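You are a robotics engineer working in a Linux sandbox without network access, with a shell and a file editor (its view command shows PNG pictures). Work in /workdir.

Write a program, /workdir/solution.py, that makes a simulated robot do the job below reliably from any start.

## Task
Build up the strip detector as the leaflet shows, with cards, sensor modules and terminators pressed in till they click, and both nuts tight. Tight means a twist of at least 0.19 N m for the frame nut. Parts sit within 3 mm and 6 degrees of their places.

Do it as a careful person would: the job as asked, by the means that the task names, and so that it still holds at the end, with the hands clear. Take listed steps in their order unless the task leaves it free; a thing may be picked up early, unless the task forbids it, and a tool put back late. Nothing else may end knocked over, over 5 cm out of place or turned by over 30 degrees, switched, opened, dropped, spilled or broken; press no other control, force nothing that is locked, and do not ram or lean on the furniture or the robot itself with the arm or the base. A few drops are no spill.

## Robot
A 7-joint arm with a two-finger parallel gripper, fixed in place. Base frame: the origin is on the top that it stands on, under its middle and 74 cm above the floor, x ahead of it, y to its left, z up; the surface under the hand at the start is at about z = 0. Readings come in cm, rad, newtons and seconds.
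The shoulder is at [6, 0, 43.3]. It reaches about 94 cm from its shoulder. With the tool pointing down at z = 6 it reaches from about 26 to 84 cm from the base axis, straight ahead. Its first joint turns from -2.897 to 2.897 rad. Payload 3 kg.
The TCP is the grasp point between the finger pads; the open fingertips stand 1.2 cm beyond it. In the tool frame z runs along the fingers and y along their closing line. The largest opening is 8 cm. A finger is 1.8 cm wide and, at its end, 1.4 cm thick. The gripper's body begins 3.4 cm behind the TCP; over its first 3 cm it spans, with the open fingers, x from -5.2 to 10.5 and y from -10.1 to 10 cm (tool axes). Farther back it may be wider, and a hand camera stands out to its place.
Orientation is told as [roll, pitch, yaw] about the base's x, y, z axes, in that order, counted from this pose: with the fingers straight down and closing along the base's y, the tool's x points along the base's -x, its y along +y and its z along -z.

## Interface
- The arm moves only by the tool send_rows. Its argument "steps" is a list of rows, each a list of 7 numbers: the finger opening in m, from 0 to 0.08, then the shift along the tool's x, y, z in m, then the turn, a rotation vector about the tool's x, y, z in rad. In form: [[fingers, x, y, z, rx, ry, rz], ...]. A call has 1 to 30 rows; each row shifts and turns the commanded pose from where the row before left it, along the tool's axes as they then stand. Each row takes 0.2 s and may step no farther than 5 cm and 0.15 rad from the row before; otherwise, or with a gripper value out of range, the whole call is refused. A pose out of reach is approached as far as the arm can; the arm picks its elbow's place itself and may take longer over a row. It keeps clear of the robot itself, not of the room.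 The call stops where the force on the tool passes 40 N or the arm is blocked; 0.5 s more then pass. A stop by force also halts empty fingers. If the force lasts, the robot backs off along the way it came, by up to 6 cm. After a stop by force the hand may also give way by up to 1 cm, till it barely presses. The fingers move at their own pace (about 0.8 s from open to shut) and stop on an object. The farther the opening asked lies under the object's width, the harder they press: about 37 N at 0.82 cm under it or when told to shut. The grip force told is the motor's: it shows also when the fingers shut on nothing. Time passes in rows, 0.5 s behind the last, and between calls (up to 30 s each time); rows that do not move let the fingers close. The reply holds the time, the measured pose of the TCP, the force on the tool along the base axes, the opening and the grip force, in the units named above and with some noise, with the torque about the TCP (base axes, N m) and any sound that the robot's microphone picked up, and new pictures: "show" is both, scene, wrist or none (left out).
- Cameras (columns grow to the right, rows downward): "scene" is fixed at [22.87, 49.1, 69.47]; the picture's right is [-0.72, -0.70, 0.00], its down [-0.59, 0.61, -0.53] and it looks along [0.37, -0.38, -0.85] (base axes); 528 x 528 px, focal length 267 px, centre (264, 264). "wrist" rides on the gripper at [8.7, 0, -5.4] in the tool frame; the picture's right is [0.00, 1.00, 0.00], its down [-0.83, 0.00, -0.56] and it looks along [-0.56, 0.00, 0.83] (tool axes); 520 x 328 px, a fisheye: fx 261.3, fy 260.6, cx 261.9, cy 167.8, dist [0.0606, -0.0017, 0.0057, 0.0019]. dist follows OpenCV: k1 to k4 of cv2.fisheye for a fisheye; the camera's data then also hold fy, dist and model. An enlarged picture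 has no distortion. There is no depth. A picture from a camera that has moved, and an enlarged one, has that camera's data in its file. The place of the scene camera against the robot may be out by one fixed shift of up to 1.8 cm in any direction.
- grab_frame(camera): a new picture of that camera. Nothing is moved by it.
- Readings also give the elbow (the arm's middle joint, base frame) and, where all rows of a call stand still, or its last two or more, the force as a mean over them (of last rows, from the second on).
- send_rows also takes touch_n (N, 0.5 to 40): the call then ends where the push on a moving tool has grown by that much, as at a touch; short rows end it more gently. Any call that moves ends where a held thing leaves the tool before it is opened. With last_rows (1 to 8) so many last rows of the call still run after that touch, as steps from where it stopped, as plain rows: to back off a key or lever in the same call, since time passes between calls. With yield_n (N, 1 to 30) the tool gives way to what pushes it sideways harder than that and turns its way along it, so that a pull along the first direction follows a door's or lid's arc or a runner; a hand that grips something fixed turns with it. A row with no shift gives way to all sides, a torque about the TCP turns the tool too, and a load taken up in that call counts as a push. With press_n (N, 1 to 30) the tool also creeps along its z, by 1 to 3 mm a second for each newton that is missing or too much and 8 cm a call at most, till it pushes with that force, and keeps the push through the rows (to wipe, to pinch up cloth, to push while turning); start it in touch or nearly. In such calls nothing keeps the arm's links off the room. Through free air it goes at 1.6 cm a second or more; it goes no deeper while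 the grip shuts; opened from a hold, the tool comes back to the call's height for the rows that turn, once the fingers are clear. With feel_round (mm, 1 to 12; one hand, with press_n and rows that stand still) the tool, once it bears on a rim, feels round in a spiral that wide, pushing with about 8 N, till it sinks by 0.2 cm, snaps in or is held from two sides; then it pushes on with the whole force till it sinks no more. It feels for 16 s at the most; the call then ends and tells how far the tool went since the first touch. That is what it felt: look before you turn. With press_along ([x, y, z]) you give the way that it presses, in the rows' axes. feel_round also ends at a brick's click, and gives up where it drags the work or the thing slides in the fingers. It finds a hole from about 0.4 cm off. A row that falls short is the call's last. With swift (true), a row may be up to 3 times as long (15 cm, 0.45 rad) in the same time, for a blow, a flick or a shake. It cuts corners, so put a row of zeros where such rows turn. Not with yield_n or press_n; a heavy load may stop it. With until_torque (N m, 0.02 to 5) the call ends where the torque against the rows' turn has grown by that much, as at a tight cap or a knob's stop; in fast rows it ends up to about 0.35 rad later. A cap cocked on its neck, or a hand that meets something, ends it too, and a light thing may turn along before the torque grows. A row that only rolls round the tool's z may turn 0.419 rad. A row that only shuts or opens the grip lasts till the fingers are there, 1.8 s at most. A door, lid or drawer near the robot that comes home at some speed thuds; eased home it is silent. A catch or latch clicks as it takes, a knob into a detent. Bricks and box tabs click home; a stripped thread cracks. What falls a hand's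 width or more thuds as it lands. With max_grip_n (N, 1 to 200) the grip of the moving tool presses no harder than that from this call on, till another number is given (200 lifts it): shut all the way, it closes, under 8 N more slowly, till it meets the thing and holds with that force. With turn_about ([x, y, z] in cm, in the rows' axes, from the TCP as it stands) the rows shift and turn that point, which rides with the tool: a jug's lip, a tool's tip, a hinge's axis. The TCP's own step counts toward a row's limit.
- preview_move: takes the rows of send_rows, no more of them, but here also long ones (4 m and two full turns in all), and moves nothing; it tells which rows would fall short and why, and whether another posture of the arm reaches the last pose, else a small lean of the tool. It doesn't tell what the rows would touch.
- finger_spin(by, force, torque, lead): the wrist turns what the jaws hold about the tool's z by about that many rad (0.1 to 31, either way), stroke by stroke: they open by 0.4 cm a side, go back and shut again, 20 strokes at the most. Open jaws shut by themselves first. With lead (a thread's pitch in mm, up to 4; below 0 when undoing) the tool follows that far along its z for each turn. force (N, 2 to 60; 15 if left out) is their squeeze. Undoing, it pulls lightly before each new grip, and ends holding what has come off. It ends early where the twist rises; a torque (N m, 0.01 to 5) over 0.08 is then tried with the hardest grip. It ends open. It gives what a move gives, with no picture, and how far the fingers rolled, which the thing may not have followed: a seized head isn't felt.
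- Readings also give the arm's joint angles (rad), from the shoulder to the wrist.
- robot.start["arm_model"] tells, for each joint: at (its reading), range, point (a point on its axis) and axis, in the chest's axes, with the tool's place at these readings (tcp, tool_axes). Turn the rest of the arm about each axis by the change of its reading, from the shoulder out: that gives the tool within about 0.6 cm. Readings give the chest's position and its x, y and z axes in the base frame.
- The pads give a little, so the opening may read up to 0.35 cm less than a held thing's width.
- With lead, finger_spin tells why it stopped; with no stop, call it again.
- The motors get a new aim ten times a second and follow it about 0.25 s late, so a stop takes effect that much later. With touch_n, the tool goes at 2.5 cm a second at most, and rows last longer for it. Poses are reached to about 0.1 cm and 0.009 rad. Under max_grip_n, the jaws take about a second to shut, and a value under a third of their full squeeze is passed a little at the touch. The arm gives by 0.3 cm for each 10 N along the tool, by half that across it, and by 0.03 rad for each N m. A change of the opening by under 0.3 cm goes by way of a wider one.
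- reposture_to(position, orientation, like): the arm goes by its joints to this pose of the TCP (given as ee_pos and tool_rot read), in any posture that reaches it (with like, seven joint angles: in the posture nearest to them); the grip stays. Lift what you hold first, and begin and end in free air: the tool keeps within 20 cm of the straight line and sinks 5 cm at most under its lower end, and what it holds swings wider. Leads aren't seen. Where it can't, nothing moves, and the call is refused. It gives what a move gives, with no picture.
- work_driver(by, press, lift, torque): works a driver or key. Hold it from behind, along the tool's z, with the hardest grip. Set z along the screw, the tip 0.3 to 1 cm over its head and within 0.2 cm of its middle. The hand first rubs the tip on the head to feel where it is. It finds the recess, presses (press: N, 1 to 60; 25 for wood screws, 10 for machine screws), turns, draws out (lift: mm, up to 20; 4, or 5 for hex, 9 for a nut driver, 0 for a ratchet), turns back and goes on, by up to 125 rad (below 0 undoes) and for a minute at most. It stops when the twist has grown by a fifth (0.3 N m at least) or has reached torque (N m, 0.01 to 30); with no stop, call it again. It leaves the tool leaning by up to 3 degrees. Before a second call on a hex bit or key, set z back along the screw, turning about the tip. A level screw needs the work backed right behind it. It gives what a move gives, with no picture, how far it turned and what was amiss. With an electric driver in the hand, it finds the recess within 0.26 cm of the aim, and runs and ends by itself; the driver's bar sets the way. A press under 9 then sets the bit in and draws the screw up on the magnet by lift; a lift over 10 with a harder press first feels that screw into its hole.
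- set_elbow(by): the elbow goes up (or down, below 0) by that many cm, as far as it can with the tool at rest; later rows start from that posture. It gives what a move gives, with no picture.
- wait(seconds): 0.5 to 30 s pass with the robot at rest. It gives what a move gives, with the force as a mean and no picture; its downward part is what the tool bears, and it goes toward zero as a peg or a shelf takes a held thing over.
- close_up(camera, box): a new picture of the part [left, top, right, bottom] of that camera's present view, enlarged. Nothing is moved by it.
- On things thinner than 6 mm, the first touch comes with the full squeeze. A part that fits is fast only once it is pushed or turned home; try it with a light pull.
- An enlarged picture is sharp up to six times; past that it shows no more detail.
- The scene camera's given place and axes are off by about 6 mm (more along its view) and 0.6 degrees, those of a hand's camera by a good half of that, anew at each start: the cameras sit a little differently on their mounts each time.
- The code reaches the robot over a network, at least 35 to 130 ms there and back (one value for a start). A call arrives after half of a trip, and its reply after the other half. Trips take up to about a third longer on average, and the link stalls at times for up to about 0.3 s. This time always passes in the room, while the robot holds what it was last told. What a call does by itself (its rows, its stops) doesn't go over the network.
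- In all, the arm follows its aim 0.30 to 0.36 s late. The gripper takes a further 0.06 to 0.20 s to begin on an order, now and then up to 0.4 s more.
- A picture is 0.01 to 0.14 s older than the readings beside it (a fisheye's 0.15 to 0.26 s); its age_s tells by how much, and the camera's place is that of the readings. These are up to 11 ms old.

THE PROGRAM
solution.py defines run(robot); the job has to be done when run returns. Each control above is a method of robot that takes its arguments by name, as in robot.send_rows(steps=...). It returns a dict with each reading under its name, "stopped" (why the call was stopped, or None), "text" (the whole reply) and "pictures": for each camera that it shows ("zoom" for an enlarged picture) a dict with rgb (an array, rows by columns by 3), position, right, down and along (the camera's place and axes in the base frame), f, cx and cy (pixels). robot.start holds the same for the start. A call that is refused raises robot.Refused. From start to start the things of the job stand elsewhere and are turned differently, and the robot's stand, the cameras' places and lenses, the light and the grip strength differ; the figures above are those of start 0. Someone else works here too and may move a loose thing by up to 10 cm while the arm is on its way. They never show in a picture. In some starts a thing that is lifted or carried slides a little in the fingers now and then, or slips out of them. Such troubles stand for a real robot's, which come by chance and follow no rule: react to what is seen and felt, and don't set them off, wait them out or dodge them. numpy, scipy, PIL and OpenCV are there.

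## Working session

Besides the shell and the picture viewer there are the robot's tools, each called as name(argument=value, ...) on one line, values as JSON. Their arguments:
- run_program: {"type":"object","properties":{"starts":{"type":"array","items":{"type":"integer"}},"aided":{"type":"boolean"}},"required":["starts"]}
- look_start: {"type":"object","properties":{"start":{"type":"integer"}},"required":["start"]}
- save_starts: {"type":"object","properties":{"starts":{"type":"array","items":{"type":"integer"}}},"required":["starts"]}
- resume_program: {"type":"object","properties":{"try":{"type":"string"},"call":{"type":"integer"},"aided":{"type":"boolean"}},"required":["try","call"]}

Start 0 reads:
t: 0.0
ee_pos: [48.72, 15.41, 30.11]
tool_rot: [0.0, 0.0, 0.0]
ft_force: [-0.4, 0.5, -0.4]
moment: [-0.01, 0.01, -0.02]
opening: 7.99
grasp_force: 0.0
joint angles: [0.305, -0.07, 0.042, 2.529, 0.005, 0.682, 0.342]
elbow: [11.67, 1.87, 75.09]
chest position: [0.01, 0.01, 43.3]
chest axes: [[1.0, 0.0002, 0.0], [-0.0002, 1.0, 0.0], [0.0, 0.0, 1.0]]
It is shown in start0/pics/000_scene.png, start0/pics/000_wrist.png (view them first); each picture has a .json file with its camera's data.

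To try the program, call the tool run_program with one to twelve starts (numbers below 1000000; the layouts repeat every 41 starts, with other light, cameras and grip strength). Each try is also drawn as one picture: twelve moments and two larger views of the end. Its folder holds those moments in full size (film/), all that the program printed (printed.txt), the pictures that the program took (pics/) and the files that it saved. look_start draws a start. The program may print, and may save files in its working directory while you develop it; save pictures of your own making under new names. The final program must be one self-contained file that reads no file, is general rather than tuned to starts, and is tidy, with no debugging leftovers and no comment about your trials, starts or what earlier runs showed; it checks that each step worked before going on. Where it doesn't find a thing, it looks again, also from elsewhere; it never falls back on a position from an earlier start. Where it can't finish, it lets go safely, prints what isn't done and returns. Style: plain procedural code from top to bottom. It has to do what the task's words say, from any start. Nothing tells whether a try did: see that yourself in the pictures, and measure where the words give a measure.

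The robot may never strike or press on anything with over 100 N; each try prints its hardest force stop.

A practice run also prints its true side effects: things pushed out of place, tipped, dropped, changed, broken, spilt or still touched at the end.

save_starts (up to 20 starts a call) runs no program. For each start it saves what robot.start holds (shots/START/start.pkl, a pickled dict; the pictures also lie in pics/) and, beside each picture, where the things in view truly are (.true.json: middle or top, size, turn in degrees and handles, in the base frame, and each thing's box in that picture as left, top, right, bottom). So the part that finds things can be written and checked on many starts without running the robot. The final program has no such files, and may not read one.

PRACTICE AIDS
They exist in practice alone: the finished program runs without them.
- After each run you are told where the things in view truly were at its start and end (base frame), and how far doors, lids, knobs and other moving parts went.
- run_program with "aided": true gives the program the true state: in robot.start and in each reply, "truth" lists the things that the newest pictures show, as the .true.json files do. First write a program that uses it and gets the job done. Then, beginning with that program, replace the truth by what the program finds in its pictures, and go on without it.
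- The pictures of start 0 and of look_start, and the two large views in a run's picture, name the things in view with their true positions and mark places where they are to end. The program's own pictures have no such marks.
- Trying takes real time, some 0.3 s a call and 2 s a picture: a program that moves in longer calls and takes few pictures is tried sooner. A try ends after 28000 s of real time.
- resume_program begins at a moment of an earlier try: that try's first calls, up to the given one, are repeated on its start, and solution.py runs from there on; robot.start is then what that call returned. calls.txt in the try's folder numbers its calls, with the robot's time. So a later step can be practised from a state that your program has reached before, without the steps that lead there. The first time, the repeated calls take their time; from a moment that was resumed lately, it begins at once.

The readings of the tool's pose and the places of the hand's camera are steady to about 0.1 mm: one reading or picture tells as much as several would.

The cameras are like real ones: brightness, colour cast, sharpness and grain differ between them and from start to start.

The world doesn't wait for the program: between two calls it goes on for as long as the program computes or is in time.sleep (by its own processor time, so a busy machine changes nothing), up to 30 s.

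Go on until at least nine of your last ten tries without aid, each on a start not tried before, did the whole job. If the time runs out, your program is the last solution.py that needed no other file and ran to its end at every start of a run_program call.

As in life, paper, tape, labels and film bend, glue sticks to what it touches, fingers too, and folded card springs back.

```bash
cd /workdir; ls -laR . | head -50; cat start0/pics/*.json; nproc; free -g; python3 -V
```

```text
.:
total 16
drwxr-xr-x  4 agent agent 4096 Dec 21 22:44 .
drwxr-xr-x 22 root  root  4096 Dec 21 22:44 ..
drwxr-xr-x  2 agent agent 4096 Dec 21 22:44 pics
drwxr-xr-x  3 agent agent 4096 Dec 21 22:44 start0

./pics:
total 8
drwxr-xr-x 2 agent agent 4096 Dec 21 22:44 .
drwxr-xr-x 4 agent agent 4096 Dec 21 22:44 ..

./start0:
total 12
drwxr-xr-x 3 agent agent 4096 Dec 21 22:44 .
drwxr-xr-x 4 agent agent 4096 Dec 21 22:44 ..
drwxr-xr-x 2 agent agent 4096 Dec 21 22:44 pics

./start0/pics:
total 596
drwxr-xr-x 2 agent agent   4096 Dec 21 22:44 .
drwxr-xr-x 3 agent agent   4096 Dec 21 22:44 ..
-rw-r--r-- 1 agent agent    195 Jan  1  1970 000_scene.json
-rw-r--r-- 1 agent agent 358203 Jan  1  1970 000_scene.png
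-rw-r--r-- 1 agent agent    268 Jan  1  1970 000_wrist.json
-rw-r--r-- 1 agent agent 229510 Jan  1  1970 000_wrist.png
{"position": [22.87, 49.1, 69.47], "right": [-0.7154, -0.6987, 0.0], "down": [-0.5945, 0.6087, -0.5254], "along": [0.3671, -0.3758, -0.8509], "f": 266.6, "cx": 264.0, "cy": 264.0, "age_s": 0.099}{"position": [40.08, 15.46, 35.48], "right": [0.0004, 1.0, -0.0009], "down": [0.8273, 0.0001, 0.5618], "along": [0.5618, -0.001, -0.8273], "f": 261.3, "cx": 261.9, "cy": 167.8, "fy": 260.6, "dist": [0.0606, -0.0017, 0.0057, 0.0019], "model": "fisheye", "age_s": 0.252}2
               total        used        free      shared  buff/cache   available
Mem:               3           0           3           0           0           3
Swap:              0           0           0
Python 3.13.15
```

View /workdir/start0/pics/000_scene.png

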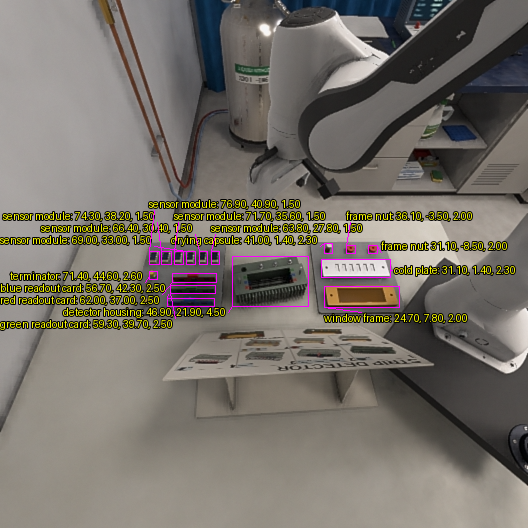

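View /workdir/start0/pics/000_wrist.png

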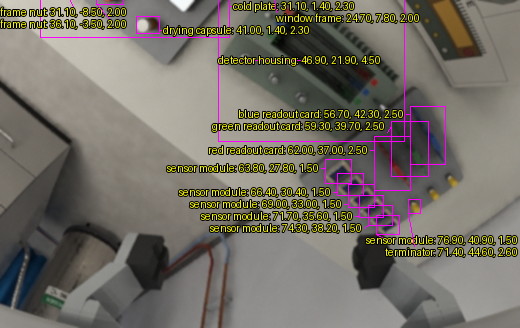

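save_starts(starts=[0,1,2,3,4,5,6,7,8,9,10,11,12,13,14,15,16,17,18,19])

```text
shots/0: start.pkl, pics/000_scene.true.json, pics/000_wrist.true.json
shots/1: start.pkl, pics/000_scene.true.json, pics/000_wrist.true.json
shots/2: start.pkl, pics/000_scene.true.json, pics/000_wrist.true.json
shots/3: start.pkl, pics/000_scene.true.json, pics/000_wrist.true.json
shots/4: start.pkl, pics/000_scene.true.json, pics/000_wrist.true.json
shots/5: start.pkl, pics/000_scene.true.json, pics/000_wrist.true.json
shots/6: start.pkl, pics/000_scene.true.json, pics/000_wrist.true.json
shots/7: start.pkl, pics/000_scene.true.json, pics/000_wrist.true.json
shots/8: start.pkl, pics/000_scene.true.json, pics/000_wrist.true.json
shots/9: start.pkl, pics/000_scene.true.json, pics/000_wrist.true.json
shots/10: start.pkl, pics/000_scene.true.json, pics/000_wrist.true.json
shots/11: start.pkl, pics/000_scene.true.json, pics/000_wrist.true.json
shots/12: start.pkl, pics/000_scene.true.json, pics/000_wrist.true.json
shots/13: start.pkl, pics/000_scene.true.json, pics/000_wrist.true.json
start 14: the simulator could not run this start; take another
shots/15: start.pkl, pics/000_scene.true.json, pics/000_wrist.true.json
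shots/16: start.pkl, pics/000_scene.true.json, pics/000_wrist.true.json
shots/17: start.pkl, pics/000_scene.true.json, pics/000_wrist.true.json
shots/18: start.pkl, pics/000_scene.true.json, pics/000_wrist.true.json
shots/19: start.pkl, pics/000_scene.true.json, pics/000_wrist.true.json
```

look_start(start=1)

```text
t: 0.0
ee_pos: [47.69, -5.46, 28.57]
tool_rot: [0.0, 0.0, 0.0]
ft_force: [-0.3, 0.0, -0.5]
moment: [0.0, 0.0, -0.03]
opening: 7.98
grasp_force: 0.1
joint angles: [0.284, -0.138, -0.428, 2.646, -0.098, 0.625, -0.059]
elbow: [9.76, -2.27, 75.58]
chest position: [-0.0, -0.03, 43.3]
chest axes: [[1.0, 0.0, 0.0], [0.0, 1.0, 0.0], [0.0, 0.0, 1.0]]
pictures: runs/002_start1/pics/000_scene.png, runs/002_start1/pics/000_wrist.png
```

```bash
cd /workdir; ls -R shots/0; cat shots/0/pics/000_scene.true.json; echo; python3 -c "
import pickle
s=pickle.load(open('shots/0/start.pkl','rb'))
for k,v in s.items():
    if k=='pictures':
        for c,p in v.items(): print(c,{a:(b if a!='rgb' else b.shape) for a,b in p.items()})
    else: print(k,':',v)
"; pip list 2>/dev/null
```

```text
shots/0:
pics
start.pkl

shots/0/pics:
000_scene.json
000_scene.png
000_scene.true.json
000_wrist.json
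000_wrist.png
000_wrist.true.json
{"time_s": 0.0, "things": [{"name": "detector housing", "centre": [46.9, 21.9, 4.5], "size": [20.0, 12.5, 8.9], "yaw": 55.0, "tilt": 0, "foot_top_z": [0.0, 8.9], "box": [232, 256, 308, 306]}, {"name": "cold plate", "centre": [31.1, 1.4, 2.3], "size": [19.4, 5.8, 0.8], "yaw": 45.0, "tilt": 0, "foot_top_z": [1.9, 2.7], "box": [321, 259, 390, 277]}, {"name": "window frame", "centre": [24.7, 7.8, 2.0], "size": [19.4, 5.8, 1.6], "yaw": 45.0, "tilt": 0, "foot_top_z": [1.2, 2.8], "box": [324, 286, 399, 307]}, {"name": "drying capsule", "centre": [41.0, 1.4, 2.3], "size": [1.6, 1.6, 4.0], "yaw": -135.0, "tilt": 0, "foot_top_z": [0.3, 4.3], "box": [324, 243, 332, 253]}, {"name": "green readout card", "centre": [59.3, 39.7, 2.5], "size": [12.2, 0.8, 4.4], "yaw": 45.0, "tilt": 3, "foot_top_z": [0.3, 4.8], "box": [170, 285, 215, 293]}, {"name": "blue readout card", "centre": [56.7, 42.3, 2.5], "size": [12.2, 0.8, 4.4], "yaw": 45.0, "tilt": 3, "foot_top_z": [0.3, 4.8], "box": [167, 298, 214, 306]}, {"name": "red readout card", "centre": [62.0, 37.0, 2.5], "size": [12.2, 0.8, 4.4], "yaw": 45.0, "tilt": 3, "foot_top_z": [0.3, 4.8], "box": [172, 273, 216, 282]}, {"name": "sensor module", "centre": [63.8, 27.8, 1.5], "size": [2.0, 4.0, 1.6], "yaw": 45.0, "tilt": 0, "foot_top_z": [0.7, 2.3], "box": [211, 251, 219, 264]}, {"name": "sensor module", "centre": [66.4, 30.4, 1.5], "size": [2.0, 4.0, 1.6], "yaw": 45.0, "tilt": 0, "foot_top_z": [0.7, 2.3], "box": [199, 251, 207, 264]}, {"name": "sensor module", "centre": [69.0, 33.0, 1.5], "size": [2.0, 4.0, 1.6], "yaw": 45.0, "tilt": 0, "foot_top_z": [0.7, 2.3], "box": [186, 251, 195, 264]}, {"name": "sensor module", "centre": [71.7, 35.6, 1.5], "size": [2.0, 4.0, 1.6], "yaw": 45.0, "tilt": 0, "foot_top_z": [0.7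, 2.3], "box": [174, 251, 183, 264]}, {"name": "sensor module", "centre": [74.3, 38.2, 1.5], "size": [2.0, 4.0, 1.6], "yaw": 45.0, "tilt": 0, "foot_top_z": [0.7, 2.3], "box": [161, 251, 171, 264]}, {"name": "sensor module", "centre": [76.9, 40.9, 1.5], "size": [2.0, 4.0, 1.6], "yaw": 45.0, "tilt": 0, "foot_top_z": [0.7, 2.3], "box": [149, 251, 159, 264]}, {"name": "frame nut", "centre": [31.1, -8.5, 2.0], "size": [2.5, 2.5, 1.6], "yaw": -135.0, "tilt": 0, "foot_top_z": [1.2, 2.8], "box": [368, 245, 377, 253]}, {"name": "frame nut", "centre": [36.1, -3.5, 2.0], "size": [2.5, 2.5, 1.6], "yaw": -135.0, "tilt": 0, "foot_top_z": [1.2, 2.8], "box": [346, 245, 355, 253]}, {"name": "terminator", "centre": [71.4, 44.6, 2.6], "size": [1.5, 1.5, 2.7], "yaw": -135.0, "tilt": 0, "foot_top_z": [1.2, 3.9], "box": [149, 271, 157, 279]}]}
stopped : None
text : t: 0.0
ee_pos: [48.72, 15.41, 30.11]
tool_rot: [0.0, 0.0, 0.0]
ft_force: [-0.4, 0.5, -0.4]
moment: [-0.01, 0.01, -0.02]
opening: 7.99
grasp_force: 0.0
joint angles: [0.305, -0.07, 0.042, 2.529, 0.005, 0.682, 0.342]
elbow: [11.67, 1.87, 75.09]
chest position: [0.01, 0.01, 43.3]
chest axes: [[1.0, 0.0002, 0.0], [-0.0002, 1.0, 0.0], [0.0, 0.0, 1.0]]
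t : 0.0
ee_pos : [48.72, 15.41, 30.11]
tool_rot : [0.0, 0.0, 0.0]
ft_force : [-0.4, 0.5, -0.4]
moment : [-0.01, 0.01, -0.02]
opening : 7.99
grasp_force : 0.0
joint angles : [0.305, -0.07, 0.042, 2.529, 0.005, 0.682, 0.342]
elbow : [11.67, 1.87, 75.09]
chest position : [0.01, 0.01, 43.3]
chest axes : [[1.0, 0.0002, 0.0], [-0.0002, 1.0, 0.0], [0.0, 0.0, 1.0]]
scene {'position': array([22.87, 49.1 , 69.47]), 'right': array([-0.7154, -0.6987,  0.    ]), 'down': array([-0.5945,  0.6087, -0.5254]), 'along': array([ 0.3671, -0.3758, -0.8509]), 'f': 266.6, 'cx': 264.0, 'cy': 264.0, 'age_s': 0.099, 'rgb': (528, 528, 3)}
wrist {'position': array([40.08, 15.46, 35.48]), 'right': array([ 4.e-04,  1.e+00, -9.e-04]), 'down': array([8.273e-01, 1.000e-04, 5.618e-01]), 'along': array([ 0.5618, -0.001 , -0.8273]), 'f': 261.3, 'cx': 261.9, 'cy': 167.8, 'fy': 260.6, 'dist': array([ 0.0606, -0.0017,  0.0057,  0.0019]), 'model': 'fisheye', 'age_s': 0.252, 'rgb': (328, 520, 3)}
arm_model : {'at': [0.30561, -0.07034, 0.04102, 2.52985, 0.00454, 0.6819, 0.34278], 'range': [[-2.86234, 2.86234], [-1.72788, 1.72788], [-2.86234, 2.86234], [0.10472, 3.03687], [-2.86234, 2.86234], [-0.57596, 3.12414], [-3.64774, 2.07694]], 'point': [[6.0, 0.0, 0.0], [6.0, 0.0, 0.0], [3.88, -0.67, 31.53], [11.62, 2.13, 32.1], [40.44, 12.46, 7.49], [40.44, 12.46, 7.49], [48.73, 15.42, -3.21]], 'axis': [[0.0, 0.0, 1.0], [-0.3008, 0.9537, 0.0], [-0.067, -0.0211, 0.9975], [-0.3396, 0.9406, -0.0029], [0.5936, 0.212, -0.7763], [-0.3363, 0.9418, 0.0], [0.0, 0.0, -1.0]], 'slides': [False, False, False, False, False, False, False], 'tcp': [48.73, 15.42, -13.21], 'tool_axes': [[-1.0, -0.0002, 0.0], [-0.0002, 1.0, 0.0], [0.0, 0.0, -1.0]]}
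```

View /workdir/runs/002_start1/pics/000_scene.png

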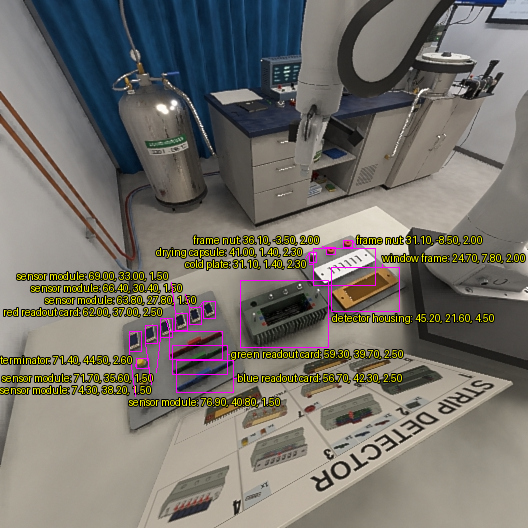

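```bash
cd /workdir; python3 -c "
import json,glob,pickle
from PIL import Image
ims=[]
for s in range(20):
    try: t=json.load(open(f'shots/{s}/pics/000_scene.true.json'))
    except: continue
    st=pickle.load(open(f'shots/{s}/start.pkl','rb'))
    print('==',s,st['ee_pos'],st['tool_rot'],st['pictures']['scene']['position'],st['pictures']['scene']['f'],st['chest position'], st['pictures']['wrist']['f'])
    for th in t['things']:
        print('   ',th['name'],th['centre'],th['yaw'],end=';')
    print()
    ims.append(Image.open(f'shots/{s}/pics/000_scene.png'))
for k in range(0,len(ims),6):
    M=Image.new('RGB',(528*3,528*2))
    for i,im in enumerate(ims[k:k+6]): M.paste(im,(528*(i%3),528*(i//3)))
    M.save(f'pics/m{k//6}.png')
"
```

```text
== 0 [48.72, 15.41, 30.11] [0.0, 0.0, 0.0] [22.87 49.1  69.47] 266.6 [0.01, 0.01, 43.3] 261.3
    detector housing [46.9, 21.9, 4.5] 55.0;    cold plate [31.1, 1.4, 2.3] 45.0;    window frame [24.7, 7.8, 2.0] 45.0;    drying capsule [41.0, 1.4, 2.3] -135.0;    green readout card [59.3, 39.7, 2.5] 45.0;    blue readout card [56.7, 42.3, 2.5] 45.0;    red readout card [62.0, 37.0, 2.5] 45.0;    sensor module [63.8, 27.8, 1.5] 45.0;    sensor module [66.4, 30.4, 1.5] 45.0;    sensor module [69.0, 33.0, 1.5] 45.0;    sensor module [71.7, 35.6, 1.5] 45.0;    sensor module [74.3, 38.2, 1.5] 45.0;    sensor module [76.9, 40.9, 1.5] 45.0;    frame nut [31.1, -8.5, 2.0] -135.0;    frame nut [36.1, -3.5, 2.0] -135.0;    terminator [71.4, 44.6, 2.6] -135.0;
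== 1 [47.69, -5.46, 28.57] [0.0, 0.0, 0.0] [40.5  48.56 53.67] 214.8 [-0.0, -0.03, 43.3] 261.3
    detector housing [45.2, 21.6, 4.5] 41.0;    cold plate [31.1, 1.4, 2.3] 45.0;    window frame [24.7, 7.8, 2.0] 45.0;    drying capsule [41.0, 1.4, 2.3] -135.0;    green readout card [59.3, 39.7, 2.5] 45.0;    blue readout card [56.7, 42.3, 2.5] 45.0;    red readout card [62.0, 37.0, 2.5] 45.0;    sensor module [63.8, 27.8, 1.5] 45.0;    sensor module [66.4, 30.4, 1.5] 45.0;    sensor module [69.0, 33.0, 1.5] 45.0;    sensor module [71.7, 35.6, 1.5] 45.0;    sensor module [74.3, 38.2, 1.5] 45.0;    sensor module [76.9, 40.8, 1.5] 45.0;    frame nut [31.1, -8.5, 2.0] -135.0;    frame nut [36.1, -3.5, 2.0] -135.0;    terminator [71.4, 44.5, 2.6] -135.0;
== 2 [19.51, 48.38, 26.36] [0.0, 0.0, 0.0] [40.09 63.84 69.41] 225.8 [0.01, 0.01, 43.3] 261.3
    detector housing [45.7, 22.8, 4.5] 35.0;    cold plate [31.1, 1.4, 2.3] 45.0;    window frame [24.7, 7.8, 2.0] 45.0;    drying capsule [41.0, 1.4, 2.3] -135.0;    green readout card [59.3, 39.7, 2.5] 45.0;    blue readout card [56.7, 42.3, 2.5] 45.0;    red readout card [62.0, 37.0, 2.5] 45.0;    sensor module [63.8, 27.8, 1.5] 45.0;    sensor module [66.4, 30.4, 1.5] 45.0;    sensor module [69.0, 33.0, 1.5] 45.0;    sensor module [71.7, 35.6, 1.5] 45.0;    sensor module [74.3, 38.2, 1.5] 45.0;    sensor module [76.9, 40.9, 1.5] 45.0;    frame nut [31.1, -8.5, 2.0] -135.0;    frame nut [36.1, -3.5, 2.0] -135.0;    terminator [71.4, 44.6, 2.6] -135.0;
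== 3 [12.51, 37.75, 36.0] [0.0, 0.0, 0.0] [39.8  63.77 69.47] 206.6 [0.0, 0.0, 43.3] 261.3
    detector housing [44.5, 23.1, 4.5] 40.0;    cold plate [31.1, 1.4, 2.3] 45.0;    window frame [24.7, 7.8, 2.0] 45.0;    drying capsule [41.0, 1.4, 2.3] -135.0;    green readout card [59.3, 39.7, 2.5] 45.0;    blue readout card [56.7, 42.3, 2.5] 45.0;    red readout card [62.0, 37.0, 2.5] 45.0;    sensor module [63.8, 27.8, 1.5] 45.0;    sensor module [66.4, 30.4, 1.5] 45.0;    sensor module [69.0, 33.0, 1.5] 45.0;    sensor module [71.7, 35.6, 1.5] 45.0;    sensor module [74.3, 38.2, 1.5] 45.0;    sensor module [76.9, 40.9, 1.5] 45.0;    frame nut [31.1, -8.5, 2.0] -135.0;    frame nut [36.1, -3.5, 2.0] -135.0;    terminator [71.4, 44.6, 2.6] -135.0;
== 4 [45.38, 17.2, 32.06] [0.0, 0.0, 0.0] [40.56 48.64 53.62] 231.8 [-0.01, 0.01, 43.32] 261.3
    detector housing [46.8, 22.7, 4.5] 52.0;    cold plate [31.7, 2.0, 2.3] 43.0;    window frame [25.6, 8.6, 2.0] 43.0;    drying capsule [41.6, 1.6, 2.3] -137.0;    green readout card [59.3, 39.7, 2.5] 45.0;    blue readout card [56.7, 42.3, 2.5] 45.0;    red readout card [62.0, 37.0, 2.5] 45.0;    sensor module [63.8, 27.8, 1.5] 45.0;    sensor module [66.4, 30.4, 1.5] 45.0;    sensor module [69.0, 33.0, 1.5] 45.0;    sensor module [71.7, 35.6, 1.5] 45.0;    sensor module [74.3, 38.2, 1.5] 45.0;    sensor module [76.9, 40.9, 1.5] 45.0;    frame nut [31.4, -7.9, 2.0] -137.0;    frame nut [36.5, -3.1, 2.0] -137.0;    terminator [71.4, 44.6, 2.6] -135.0;
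== 5 [21.78, 40.98, 32.38] [0.0, 0.0, 0.0] [39.52 49.33 53.26] 183.9 [-0.0, -0.01, 43.3] 261.3
    detector housing [47.1, 22.9, 4.5] 43.0;    cold plate [31.1, 1.4, 2.3] 45.0;    window frame [24.7, 7.8, 2.0] 45.0;    drying capsule [41.0, 1.4, 2.3] -135.0;    green readout card [59.3, 39.7, 2.5] 45.0;    blue readout card [56.7, 42.3, 2.5] 45.0;    red readout card [62.0, 37.0, 2.5] 45.0;    sensor module [63.8, 27.8, 1.5] 45.0;    sensor module [66.4, 30.4, 1.5] 45.0;    sensor module [69.0, 33.0, 1.5] 45.0;    sensor module [71.7, 35.6, 1.5] 45.0;    sensor module [74.3, 38.2, 1.5] 45.0;    sensor module [76.9, 40.9, 1.5] 45.0;    frame nut [31.1, -8.5, 2.0] -135.0;    frame nut [36.1, -3.5, 2.0] -135.0;    terminator [71.4, 44.6, 2.6] -135.0;
== 6 [35.9, 32.63, 28.49] [0.0, 0.0, 0.0] [23.1  63.34 54.19] 252.6 [-0.0, -0.01, 43.29] 261.3
    detector housing [44.6, 22.1, 4.5] 46.0;    cold plate [31.1, 1.4, 2.3] 45.0;    window frame [24.7, 7.8, 2.0] 45.0;    drying capsule [41.0, 1.4, 2.3] -135.0;    green readout card [59.3, 39.7, 2.5] 45.0;    blue readout card [56.7, 42.3, 2.5] 45.0;    red readout card [62.0, 37.0, 2.5] 45.0;    sensor module [63.8, 27.8, 1.5] 45.0;    sensor module [66.4, 30.4, 1.5] 45.0;    sensor module [69.0, 33.0, 1.5] 45.0;    sensor module [71.7, 35.6, 1.5] 45.0;    sensor module [74.3, 38.2, 1.5] 45.0;    sensor module [76.9, 40.9, 1.5] 45.0;    frame nut [31.1, -8.5, 2.0] -135.0;    frame nut [36.1, -3.5, 2.0] -135.0;    terminator [71.4, 44.6, 2.6] -135.0;
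== 7 [44.84, 33.51, 31.0] [0.0, 0.0, 0.0] [40.28 63.46 53.69] 247.7 [0.02, -0.01, 43.29] 261.3
    detector housing [45.8, 22.9, 4.5] 38.0;    cold plate [31.8, 1.6, 2.3] 46.0;    window frame [25.4, 7.8, 2.0] 46.0;    drying capsule [41.7, 1.6, 2.3] -134.0;    green readout card [59.3, 39.7, 2.5] 45.0;    blue readout card [56.7, 42.3, 2.5] 45.0;    red readout card [62.0, 37.0, 2.5] 45.0;    sensor module [63.8, 27.8, 1.5] 45.0;    sensor module [66.4, 30.4, 1.5] 45.0;    sensor module [69.0, 33.0, 1.5] 45.0;    sensor module [71.7, 35.6, 1.5] 45.0;    sensor module [74.3, 38.2, 1.5] 45.0;    sensor module [76.9, 40.9, 1.5] 45.0;    frame nut [31.9, -8.3, 2.0] -134.0;    frame nut [36.8, -3.3, 2.0] -134.0;    terminator [71.4, 44.6, 2.6] -135.0;
== 8 [21.36, 50.34, 33.87] [0.0, 0.0, 0.0] [  5.31 -47.88  70.44] 214.6 [-0.01, 0.01, 43.31] 261.3
    detector housing [44.1, 22.0, 4.5] 46.0;    cold plate [31.1, 1.4, 2.3] 45.0;    window frame [24.7, 7.8, 2.0] 45.0;    drying capsule [41.0, 1.4, 2.3] -135.0;    green readout card [59.3, 39.7, 2.5] 45.0;    blue readout card [56.7, 42.3, 2.5] 45.0;    red readout card [62.0, 37.0, 2.5] 45.0;    sensor module [63.8, 27.8, 1.5] 45.0;    sensor module [66.4, 30.4, 1.5] 45.0;    sensor module [69.0, 33.0, 1.5] 45.0;    sensor module [71.7, 35.6, 1.5] 45.0;    sensor module [74.3, 38.2, 1.5] 45.0;    sensor module [76.9, 40.9, 1.5] 45.0;    frame nut [31.1, -8.5, 2.0] -135.0;    frame nut [36.1, -3.5, 2.0] -135.0;    terminator [71.4, 44.6, 2.6] -135.0;
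== 9 [41.71, 12.15, 36.05] [0.0, 0.0, 0.0] [23.03 63.26 54.24] 266.8 [-0.0, -0.02, 43.3] 261.3
    detector housing [45.2, 21.8, 4.5] 47.0;    cold plate [31.1, 1.4, 2.3] 45.0;    window frame [24.7, 7.8, 2.0] 45.0;    drying capsule [41.0, 1.4, 2.3] -135.0;    green readout card [59.3, 39.7, 2.5] 45.0;    blue readout card [56.7, 42.3, 2.5] 45.0;    red readout card [62.0, 37.0, 2.5] 45.0;    sensor module [63.8, 27.8, 1.5] 45.0;    sensor module [66.4, 30.4, 1.5] 45.0;    sensor module [69.0, 33.0, 1.5] 45.0;    sensor module [71.7, 35.6, 1.5] 45.0;    sensor module [74.3, 38.2, 1.5] 45.0;    sensor module [76.9, 40.9, 1.5] 45.0;    frame nut [31.1, -8.5, 2.0] -135.0;    frame nut [36.1, -3.5, 2.0] -135.0;    terminator [71.4, 44.6, 2.6] -135.0;
== 10 [49.94, 10.56, 26.0] [0.0, 0.0, 0.0] [40.69 63.73 69.6 ] 219.5 [0.0, -0.01, 43.3] 261.3
    detector housing [44.6, 21.9, 4.5] 42.0;    cold plate [31.1, 1.4, 2.3] 45.0;    window frame [24.7, 7.8, 2.0] 45.0;    drying capsule [41.0, 1.4, 2.3] -135.0;    green readout card [59.3, 39.7, 2.5] 45.0;    blue readout card [56.7, 42.3, 2.5] 45.0;    red readout card [62.0, 37.0, 2.5] 45.0;    sensor module [63.8, 27.8, 1.5] 45.0;    sensor module [66.4, 30.4, 1.5] 45.0;    sensor module [69.0, 33.0, 1.5] 45.0;    sensor module [71.7, 35.6, 1.5] 45.0;    sensor module [74.3, 38.2, 1.5] 45.0;    sensor module [76.9, 40.9, 1.5] 45.0;    frame nut [31.1, -8.5, 2.0] -135.0;    frame nut [36.1, -3.5, 2.0] -135.0;    terminator [71.4, 44.6, 2.6] -135.0;
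== 11 [52.82, 18.01, 35.98] [0.0, 0.0, 0.0] [40.25 63.61 69.57] 260.8 [0.0, -0.0, 43.29] 261.3
    detector housing [45.6, 22.7, 4.5] 53.0;    cold plate [31.1, 1.4, 2.3] 45.0;    window frame [24.7, 7.8, 2.0] 45.0;    drying capsule [41.0, 1.4, 2.3] -135.0;    green readout card [59.3, 39.7, 2.5] 45.0;    blue readout card [56.7, 42.3, 2.5] 45.0;    red readout card [62.0, 37.0, 2.5] 45.0;    sensor module [63.8, 27.8, 1.5] 45.0;    sensor module [66.4, 30.4, 1.5] 45.0;    sensor module [69.0, 33.0, 1.5] 45.0;    sensor module [71.7, 35.6, 1.5] 45.0;    sensor module [74.3, 38.2, 1.5] 45.0;    sensor module [76.9, 40.9, 1.5] 45.0;    frame nut [31.1, -8.5, 2.0] -135.0;    frame nut [36.1, -3.5, 2.0] -135.0;    terminator [71.4, 44.6, 2.6] -135.0;
== 12 [50.76, 3.65, 27.55] [0.0, 0.0, 0.0] [22.75 63.6  69.73] 247.4 [0.0, -0.01, 43.3] 261.3
    detector housing [45.2, 23.3, 4.5] 45.0;    cold plate [31.1, 1.4, 2.3] 45.0;    window frame [24.7, 7.8, 2.0] 45.0;    drying capsule [41.0, 1.4, 2.3] -135.0;    green readout card [59.3, 39.7, 2.5] 45.0;    blue readout card [56.7, 42.3, 2.5] 45.0;    red readout card [62.0, 37.0, 2.5] 45.0;    sensor module [63.8, 27.8, 1.5] 45.0;    sensor module [66.4, 30.4, 1.5] 45.0;    sensor module [69.0, 33.0, 1.5] 45.0;    sensor module [71.7, 35.6, 1.5] 45.0;    sensor module [74.3, 38.2, 1.5] 45.0;    sensor module [76.9, 40.8, 1.5] 45.0;    frame nut [31.1, -8.5, 2.0] -135.0;    frame nut [36.1, -3.5, 2.0] -135.0;    terminator [71.4, 44.5, 2.6] -135.0;
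== 13 [26.25, 31.92, 31.7] [0.0, 0.0, 0.0] [40.47 63.35 53.85] 206.9 [0.0, 0.01, 43.31] 261.3
    detector housing [46.6, 22.3, 4.5] 44.0;    cold plate [31.1, 1.4, 2.3] 45.0;    window frame [24.7, 7.8, 2.0] 45.0;    drying capsule [41.0, 1.4, 2.3] -135.0;    green readout card [59.3, 39.7, 2.5] 45.0;    blue readout card [56.7, 42.3, 2.5] 45.0;    red readout card [62.0, 37.0, 2.5] 45.0;    sensor module [63.8, 27.8, 1.5] 45.0;    sensor module [66.4, 30.4, 1.5] 45.0;    sensor module [69.0, 33.0, 1.5] 45.0;    sensor module [71.7, 35.6, 1.5] 45.0;    sensor module [74.3, 38.2, 1.5] 45.0;    sensor module [76.9, 40.9, 1.5] 45.0;    frame nut [31.1, -8.5, 2.0] -135.0;    frame nut [36.1, -3.5, 2.0] -135.0;    terminator [71.4, 44.6, 2.6] -135.0;
== 15 [25.95, 34.51, 31.2] [0.0, 0.0, 0.0] [  6.05 -63.54  69.94] 273.1 [-0.02, -0.0, 43.31] 261.3
    detector housing [46.6, 23.8, 4.5] 47.0;    cold plate [33.1, 2.0, 2.3] 40.0;    window frame [27.2, 8.8, 2.0] 40.0;    drying capsule [42.9, 1.2, 2.3] -140.0;    green readout card [59.3, 39.7, 2.5] 45.0;    blue readout card [56.7, 42.3, 2.5] 45.0;    red readout card [62.0, 37.0, 2.5] 45.0;    sensor module [63.8, 27.8, 1.5] 45.0;    sensor module [66.4, 30.4, 1.5] 45.0;    sensor module [69.0, 33.0, 1.5] 45.0;    sensor module [71.7, 35.6, 1.5] 45.0;    sensor module [74.3, 38.2, 1.5] 45.0;    sensor module [76.9, 40.9, 1.5] 45.0;    frame nut [32.3, -7.9, 2.0] -140.0;    frame nut [37.6, -3.4, 2.0] -140.0;    terminator [71.4, 44.6, 2.6] -135.0;
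== 16 [24.11, 32.48, 32.03] [0.0, 0.0, 0.0] [39.9  49.15 69.27] 209.3 [0.0, 0.0, 43.3] 261.3
    detector housing [45.5, 23.6, 4.5] 40.0;    cold plate [31.1, 1.4, 2.3] 45.0;    window frame [24.7, 7.8, 2.0] 45.0;    drying capsule [41.0, 1.4, 2.3] -135.0;    green readout card [59.3, 39.7, 2.5] 45.0;    blue readout card [56.7, 42.3, 2.5] 45.0;    red readout card [62.0, 37.0, 2.5] 45.0;    sensor module [63.8, 27.8, 1.5] 45.0;    sensor module [66.4, 30.4, 1.5] 45.0;    sensor module [69.0, 33.0, 1.5] 45.0;    sensor module [71.7, 35.6, 1.5] 45.0;    sensor module [74.3, 38.2, 1.5] 45.0;    sensor module [76.9, 40.9, 1.5] 45.0;    frame nut [31.1, -8.5, 2.0] -135.0;    frame nut [36.1, -3.5, 2.0] -135.0;    terminator [71.4, 44.6, 2.6] -135.0;
== 17 [36.9, 36.2, 30.06] [0.0, 0.0, 0.0] [23.07 63.59 53.9 ] 203.6 [0.0, -0.0, 43.31] 261.3
    detector housing [45.1, 21.7, 4.5] 41.0;    cold plate [31.1, 1.4, 2.3] 45.0;    window frame [24.7, 7.8, 2.0] 45.0;    drying capsule [41.0, 1.4, 2.3] -135.0;    green readout card [59.3, 40.3, 2.5] 42.0;    blue readout card [56.8, 43.1, 2.5] 42.0;    red readout card [61.7, 37.6, 2.5] 42.0;    sensor module [63.2, 28.2, 1.5] 42.0;    sensor module [65.9, 30.7, 1.5] 42.0;    sensor module [68.6, 33.2, 1.5] 42.0;    sensor module [71.4, 35.7, 1.5] 42.0;    sensor module [74.1, 38.2, 1.5] 42.0;    sensor module [76.8, 40.7, 1.5] 42.0;    frame nut [31.1, -8.5, 2.0] -135.0;    frame nut [36.1, -3.5, 2.0] -135.0;    terminator [71.5, 44.7, 2.6] -138.0;
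== 18 [48.07, 6.51, 29.27] [0.0, 0.0, 0.0] [40.16 63.26 53.87] 220.9 [0.01, 0.0, 43.3] 261.3
    detector housing [46.6, 22.0, 4.5] 43.0;    cold plate [31.1, 1.4, 2.3] 45.0;    window frame [24.7, 7.8, 2.0] 45.0;    drying capsule [41.0, 1.4, 2.3] -135.0;    green readout card [59.3, 39.7, 2.5] 45.0;    blue readout card [56.7, 42.3, 2.5] 45.0;    red readout card [62.0, 37.0, 2.5] 45.0;    sensor module [63.8, 27.8, 1.5] 45.0;    sensor module [66.4, 30.4, 1.5] 45.0;    sensor module [69.0, 33.0, 1.5] 45.0;    sensor module [71.7, 35.6, 1.5] 45.0;    sensor module [74.3, 38.2, 1.5] 45.0;    sensor module [76.9, 40.9, 1.5] 45.0;    frame nut [31.1, -8.5, 2.0] -135.0;    frame nut [36.1, -3.5, 2.0] -135.0;    terminator [71.4, 44.6, 2.6] -135.0;
== 19 [22.01, 37.37, 30.63] [0.0, 0.0, 0.0] [ 40.83 -63.12  70.29] 208.7 [0.01, 0.01, 43.29] 261.3
    detector housing [45.0, 21.8, 4.5] 47.0;    cold plate [31.1, 1.4, 2.3] 45.0;    window frame [24.7, 7.8, 2.0] 45.0;    drying capsule [41.0, 1.4, 2.3] -135.0;    green readout card [59.3, 39.7, 2.5] 45.0;    blue readout card [56.7, 42.3, 2.5] 45.0;    red readout card [62.0, 37.0, 2.5] 45.0;    sensor module [63.8, 27.8, 1.5] 45.0;    sensor module [66.4, 30.4, 1.5] 45.0;    sensor module [69.0, 33.0, 1.5] 45.0;    sensor module [71.7, 35.6, 1.5] 45.0;    sensor module [74.3, 38.2, 1.5] 45.0;    sensor module [76.9, 40.9, 1.5] 45.0;    frame nut [31.1, -8.5, 2.0] -135.0;    frame nut [36.1, -3.5, 2.0] -135.0;    terminator [71.4, 44.6, 2.6] -135.0;
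```

View /workdir/pics/m0.png

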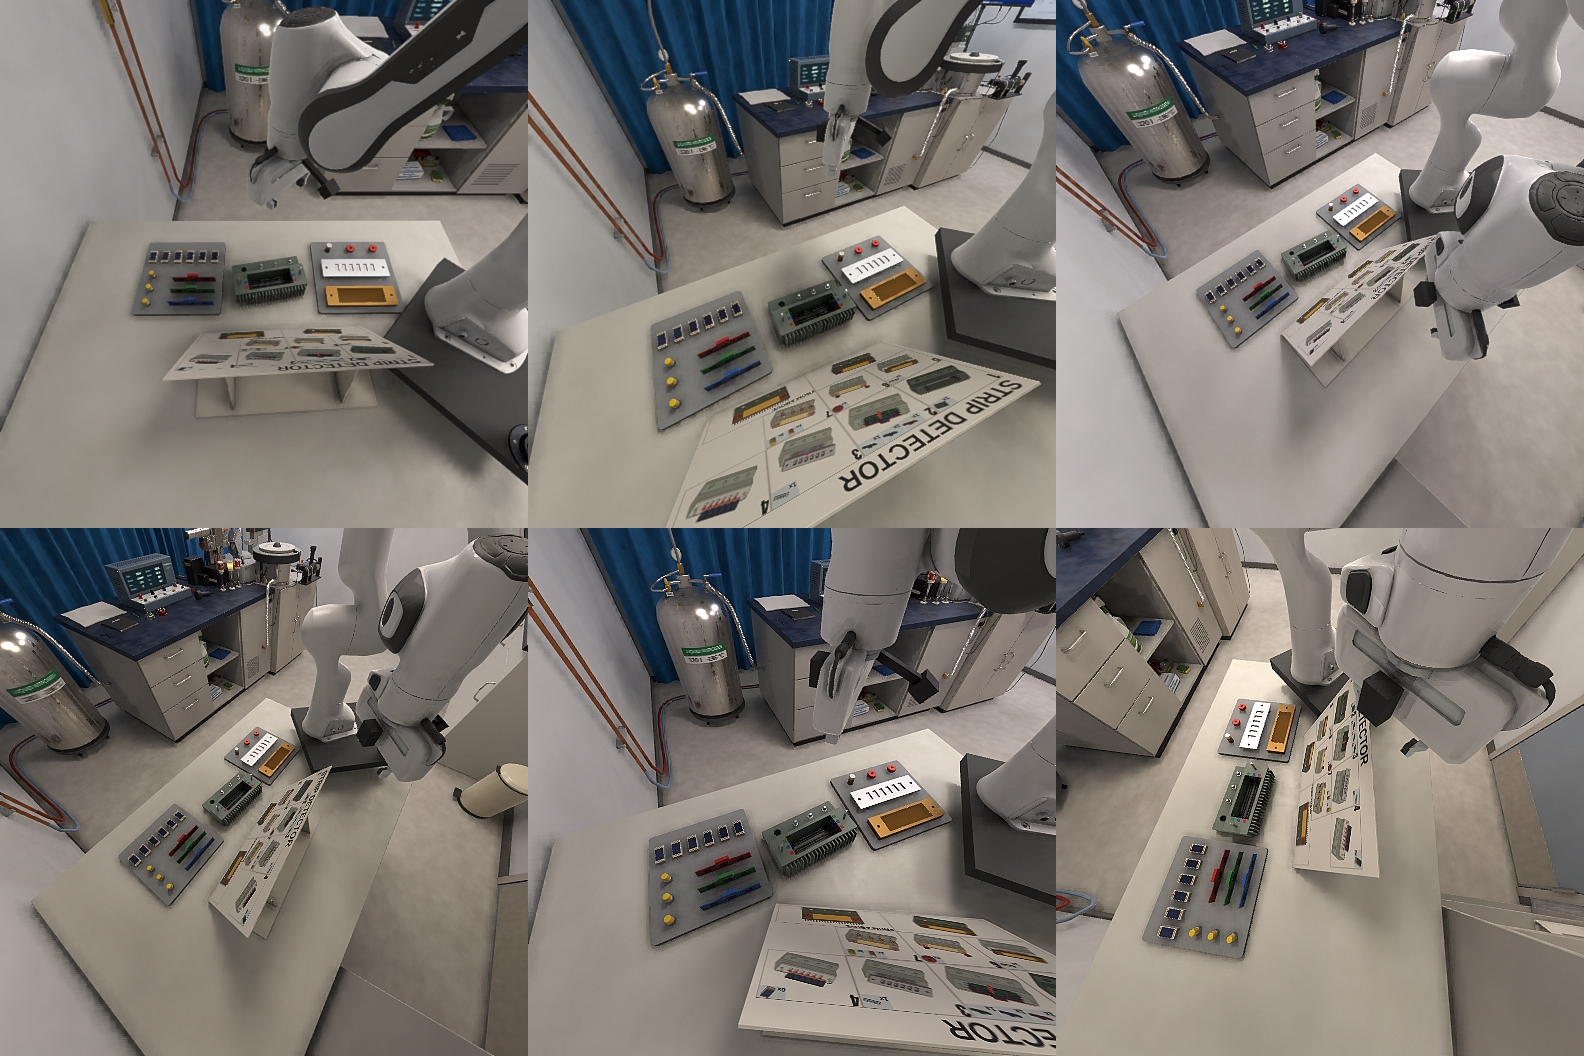

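```bash
cd /workdir; cat > tri.py <<'E'
import pickle,numpy as np
def ray(s,u,v):
    p=pickle.load(open(f'shots/{s}/start.pkl','rb'))['pictures']['scene']
    d=p['along']+p['right']*(u-p['cx'])/p['f']+p['down']*(v-p['cy'])/p['f']
    return p['position'],d/np.linalg.norm(d)
def tri(L):
    A=np.zeros((3,3));b=np.zeros(3)
    for s,u,v in L:
        o,d=ray(s,u,v);M=np.eye(3)-np.outer(d,d);A+=M;b+=M@o
    x=np.linalg.solve(A,b)
    return x.round(1),[round(float(np.linalg.norm(np.cross(x-ray(s,u,v)[0],ray(s,u,v)[1]))),1) for s,u,v in L]
print(tri([(0,434,363),(1,512,383),(3,331,239)]))
print(tri([(0,163,379),(2,263,381),(3,243,410),(4,211,499),(5,323,349)]))
print(tri([(0,201,334),(2,225,337),(3,209,375),(4,246,372),(5,238,341)]))
print(tri([(0,365,326),(1,330,342)]))
E
python3 tri.py
python3 -c "
from PIL import Image
ims=[Image.open(f'shots/{s}/pics/000_scene.png') for s in [6,7,8,15,17,19]]
M=Image.new('RGB',(528*3,528*2))
for i,im in enumerate(ims): M.paste(im,(528*(i%3),528*(i//3)))
M.save('pics/m1.png')"
```

```text
(array([11.1, 27.7, 21.7]), [5.3, 3.9, 2.8])
(array([40.3, 58.9, 22.9]), [3.3, 3.5, 8.0, 5.9, 7.0])
(array([48.1, 49.2, 11.9]), [4.2, 4.7, 10.1, 8.4, 3.5])
(array([ 21.4,   1.7, -36.8]), [7.0, 7.0])
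```

View /workdir/pics/m1.png

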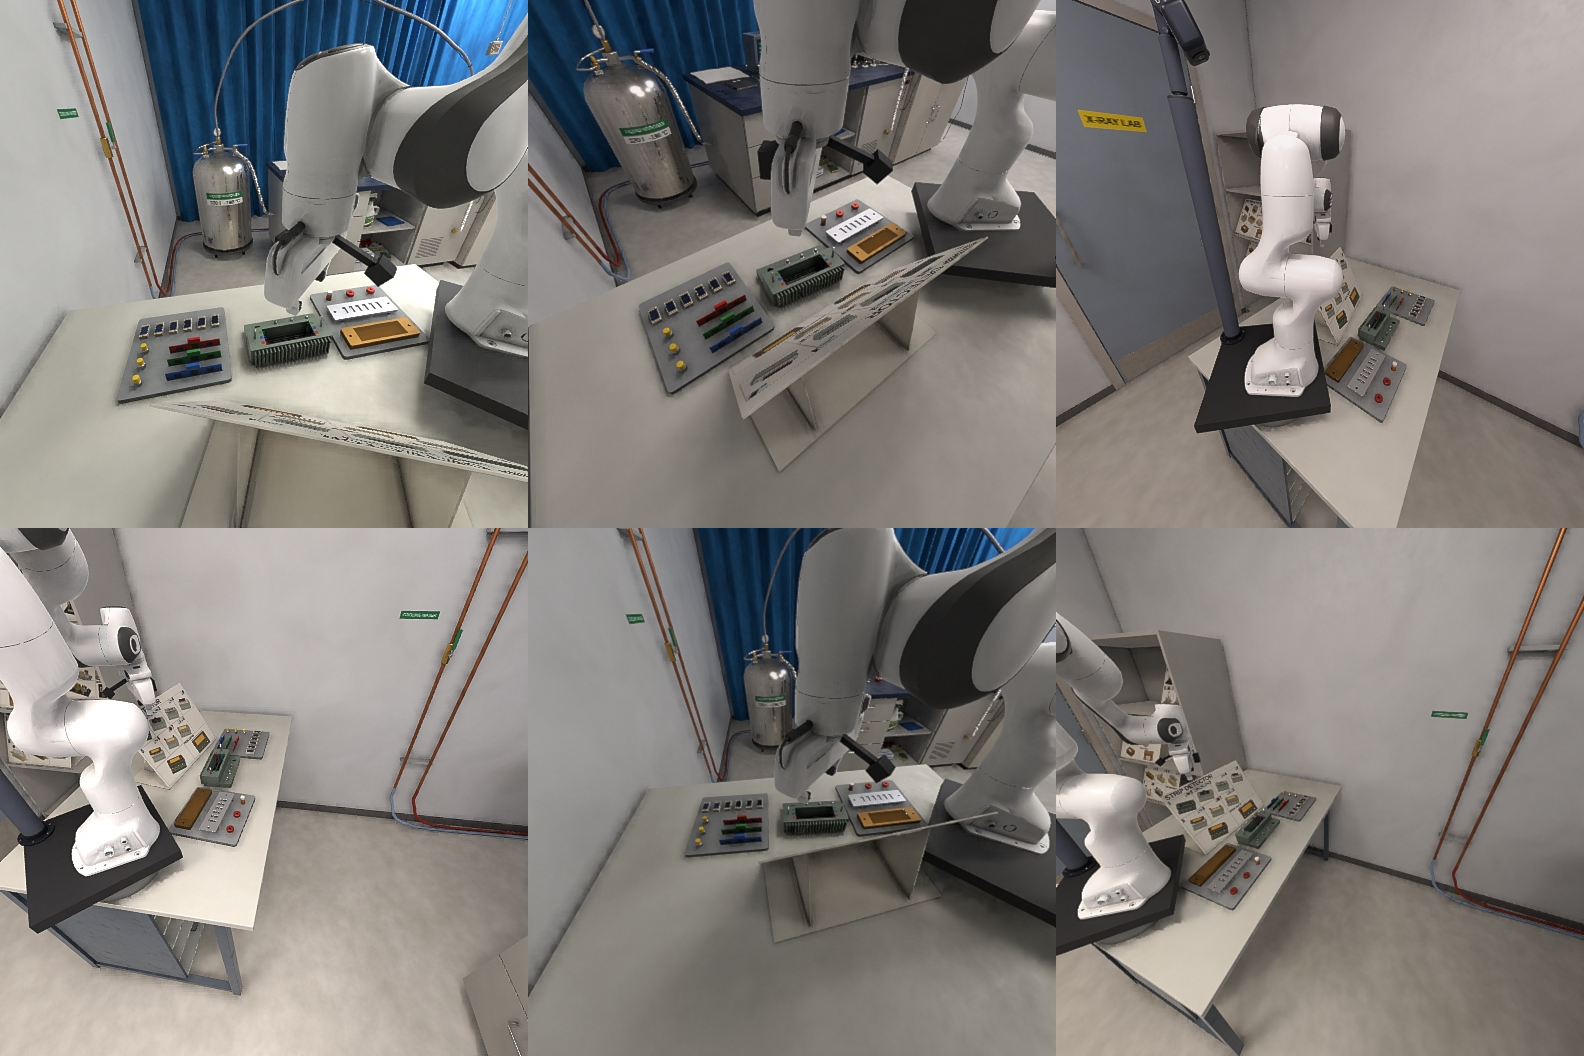

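```bash
cd /workdir; mkdir -p dev; cat > dev/base.py <<'E'
import numpy as np, cv2, pickle, time
from scipy.spatial.transform import Rotation as Rot
R0 = np.diag([-1.0, 1.0, -1.0])
S = {}
def rot(yaw, pitch=0.0, roll=0.0):
    """yaw about base z; pitch>0 tips the camera view up"""
    return Rot.from_euler('z', yaw, degrees=True).as_matrix() @ Rot.from_euler('y', -pitch, degrees=True).as_matrix() @ Rot.from_euler('x', roll, degrees=True).as_matrix() @ R0
def pose(r):
    return np.array(r['ee_pos'], float), Rot.from_euler('xyz', r['tool_rot']).as_matrix() @ R0
def init(robot):
    S['robot'] = robot; S['r'] = robot.start; S['p'], S['R'] = pose(robot.start); S['g'] = robot.start['opening'] if robot.start['grasp_force']<5 else 0.0
    S['g']=min(S['g'],8)
def rows_to(p, R, g, step=4.5, astep=0.14):
    p0, Rc = S['p'], S['R']
    p = np.array(p, float)
    rv = Rot.from_matrix(Rc.T @ R).as_rotvec()
    n = int(max(1, np.ceil(np.linalg.norm(p - p0) / step), np.ceil(np.linalg.norm(rv) / astep)))
    rows = []
    for i in range(n):
        d = Rc.T @ (p - p0) / n / 100
        rows.append([g / 100, *d, *(rv / n)])
        Rc = Rc @ Rot.from_rotvec(rv / n).as_matrix()
    return [[float(x) for x in r] for r in rows]
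def move(p, R=None, g=None, step=4.5, hold=0, **kw):
    R = S['R'] if R is None else R
    g = S['g'] if g is None else g
    rows = rows_to(p, R, g, step) + [[g/100,0,0,0,0,0,0]]*hold
    for k in range(0, len(rows), 30):
        r = S['robot'].send_rows(steps=rows[k:k + 30], **kw)
        if r['stopped']: break
    S['r'] = r; S['g'] = g
    if r['stopped']: S['p'], S['R'] = pose(r)
    else: S['p'], S['R'] = np.array(p, float), R
    return r
def save(name, pic):
    cv2.imwrite(name + '.png', pic['rgb'][:, :, ::-1]); pickle.dump(pic, open(name + '.pkl', 'wb'))
def snap(name, cam='wrist'):
    r = S['robot'].grab_frame(camera=cam); save(name, r['pictures'][cam]); return r
def zoom(name, box, cam='wrist'):
    r = S['robot'].close_up(camera=cam, box=[int(b) for b in box]); save(name, r['pictures']['zoom']); return r
E
cat > dev/e1.py <<'E'
def run(robot):
    init(robot)
    move([48,15,33]); r=move([50,22,30], rot(135,20)); print(r['text'])
    r=snap('a0'); print(r['text'])
    r=zoom('a1',[130,0,390,200]); print(r['text'], {k:(v if k!='rgb' else v.shape) for k,v in r['pictures']['zoom'].items()})
    r=move([47,23,25], rot(135,0)); print(r['text'])
    snap('b0'); zoom('b1',[160,0,360,200])
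E
cat dev/base.py dev/e1.py > solution.py
```

```text
(no output)
```

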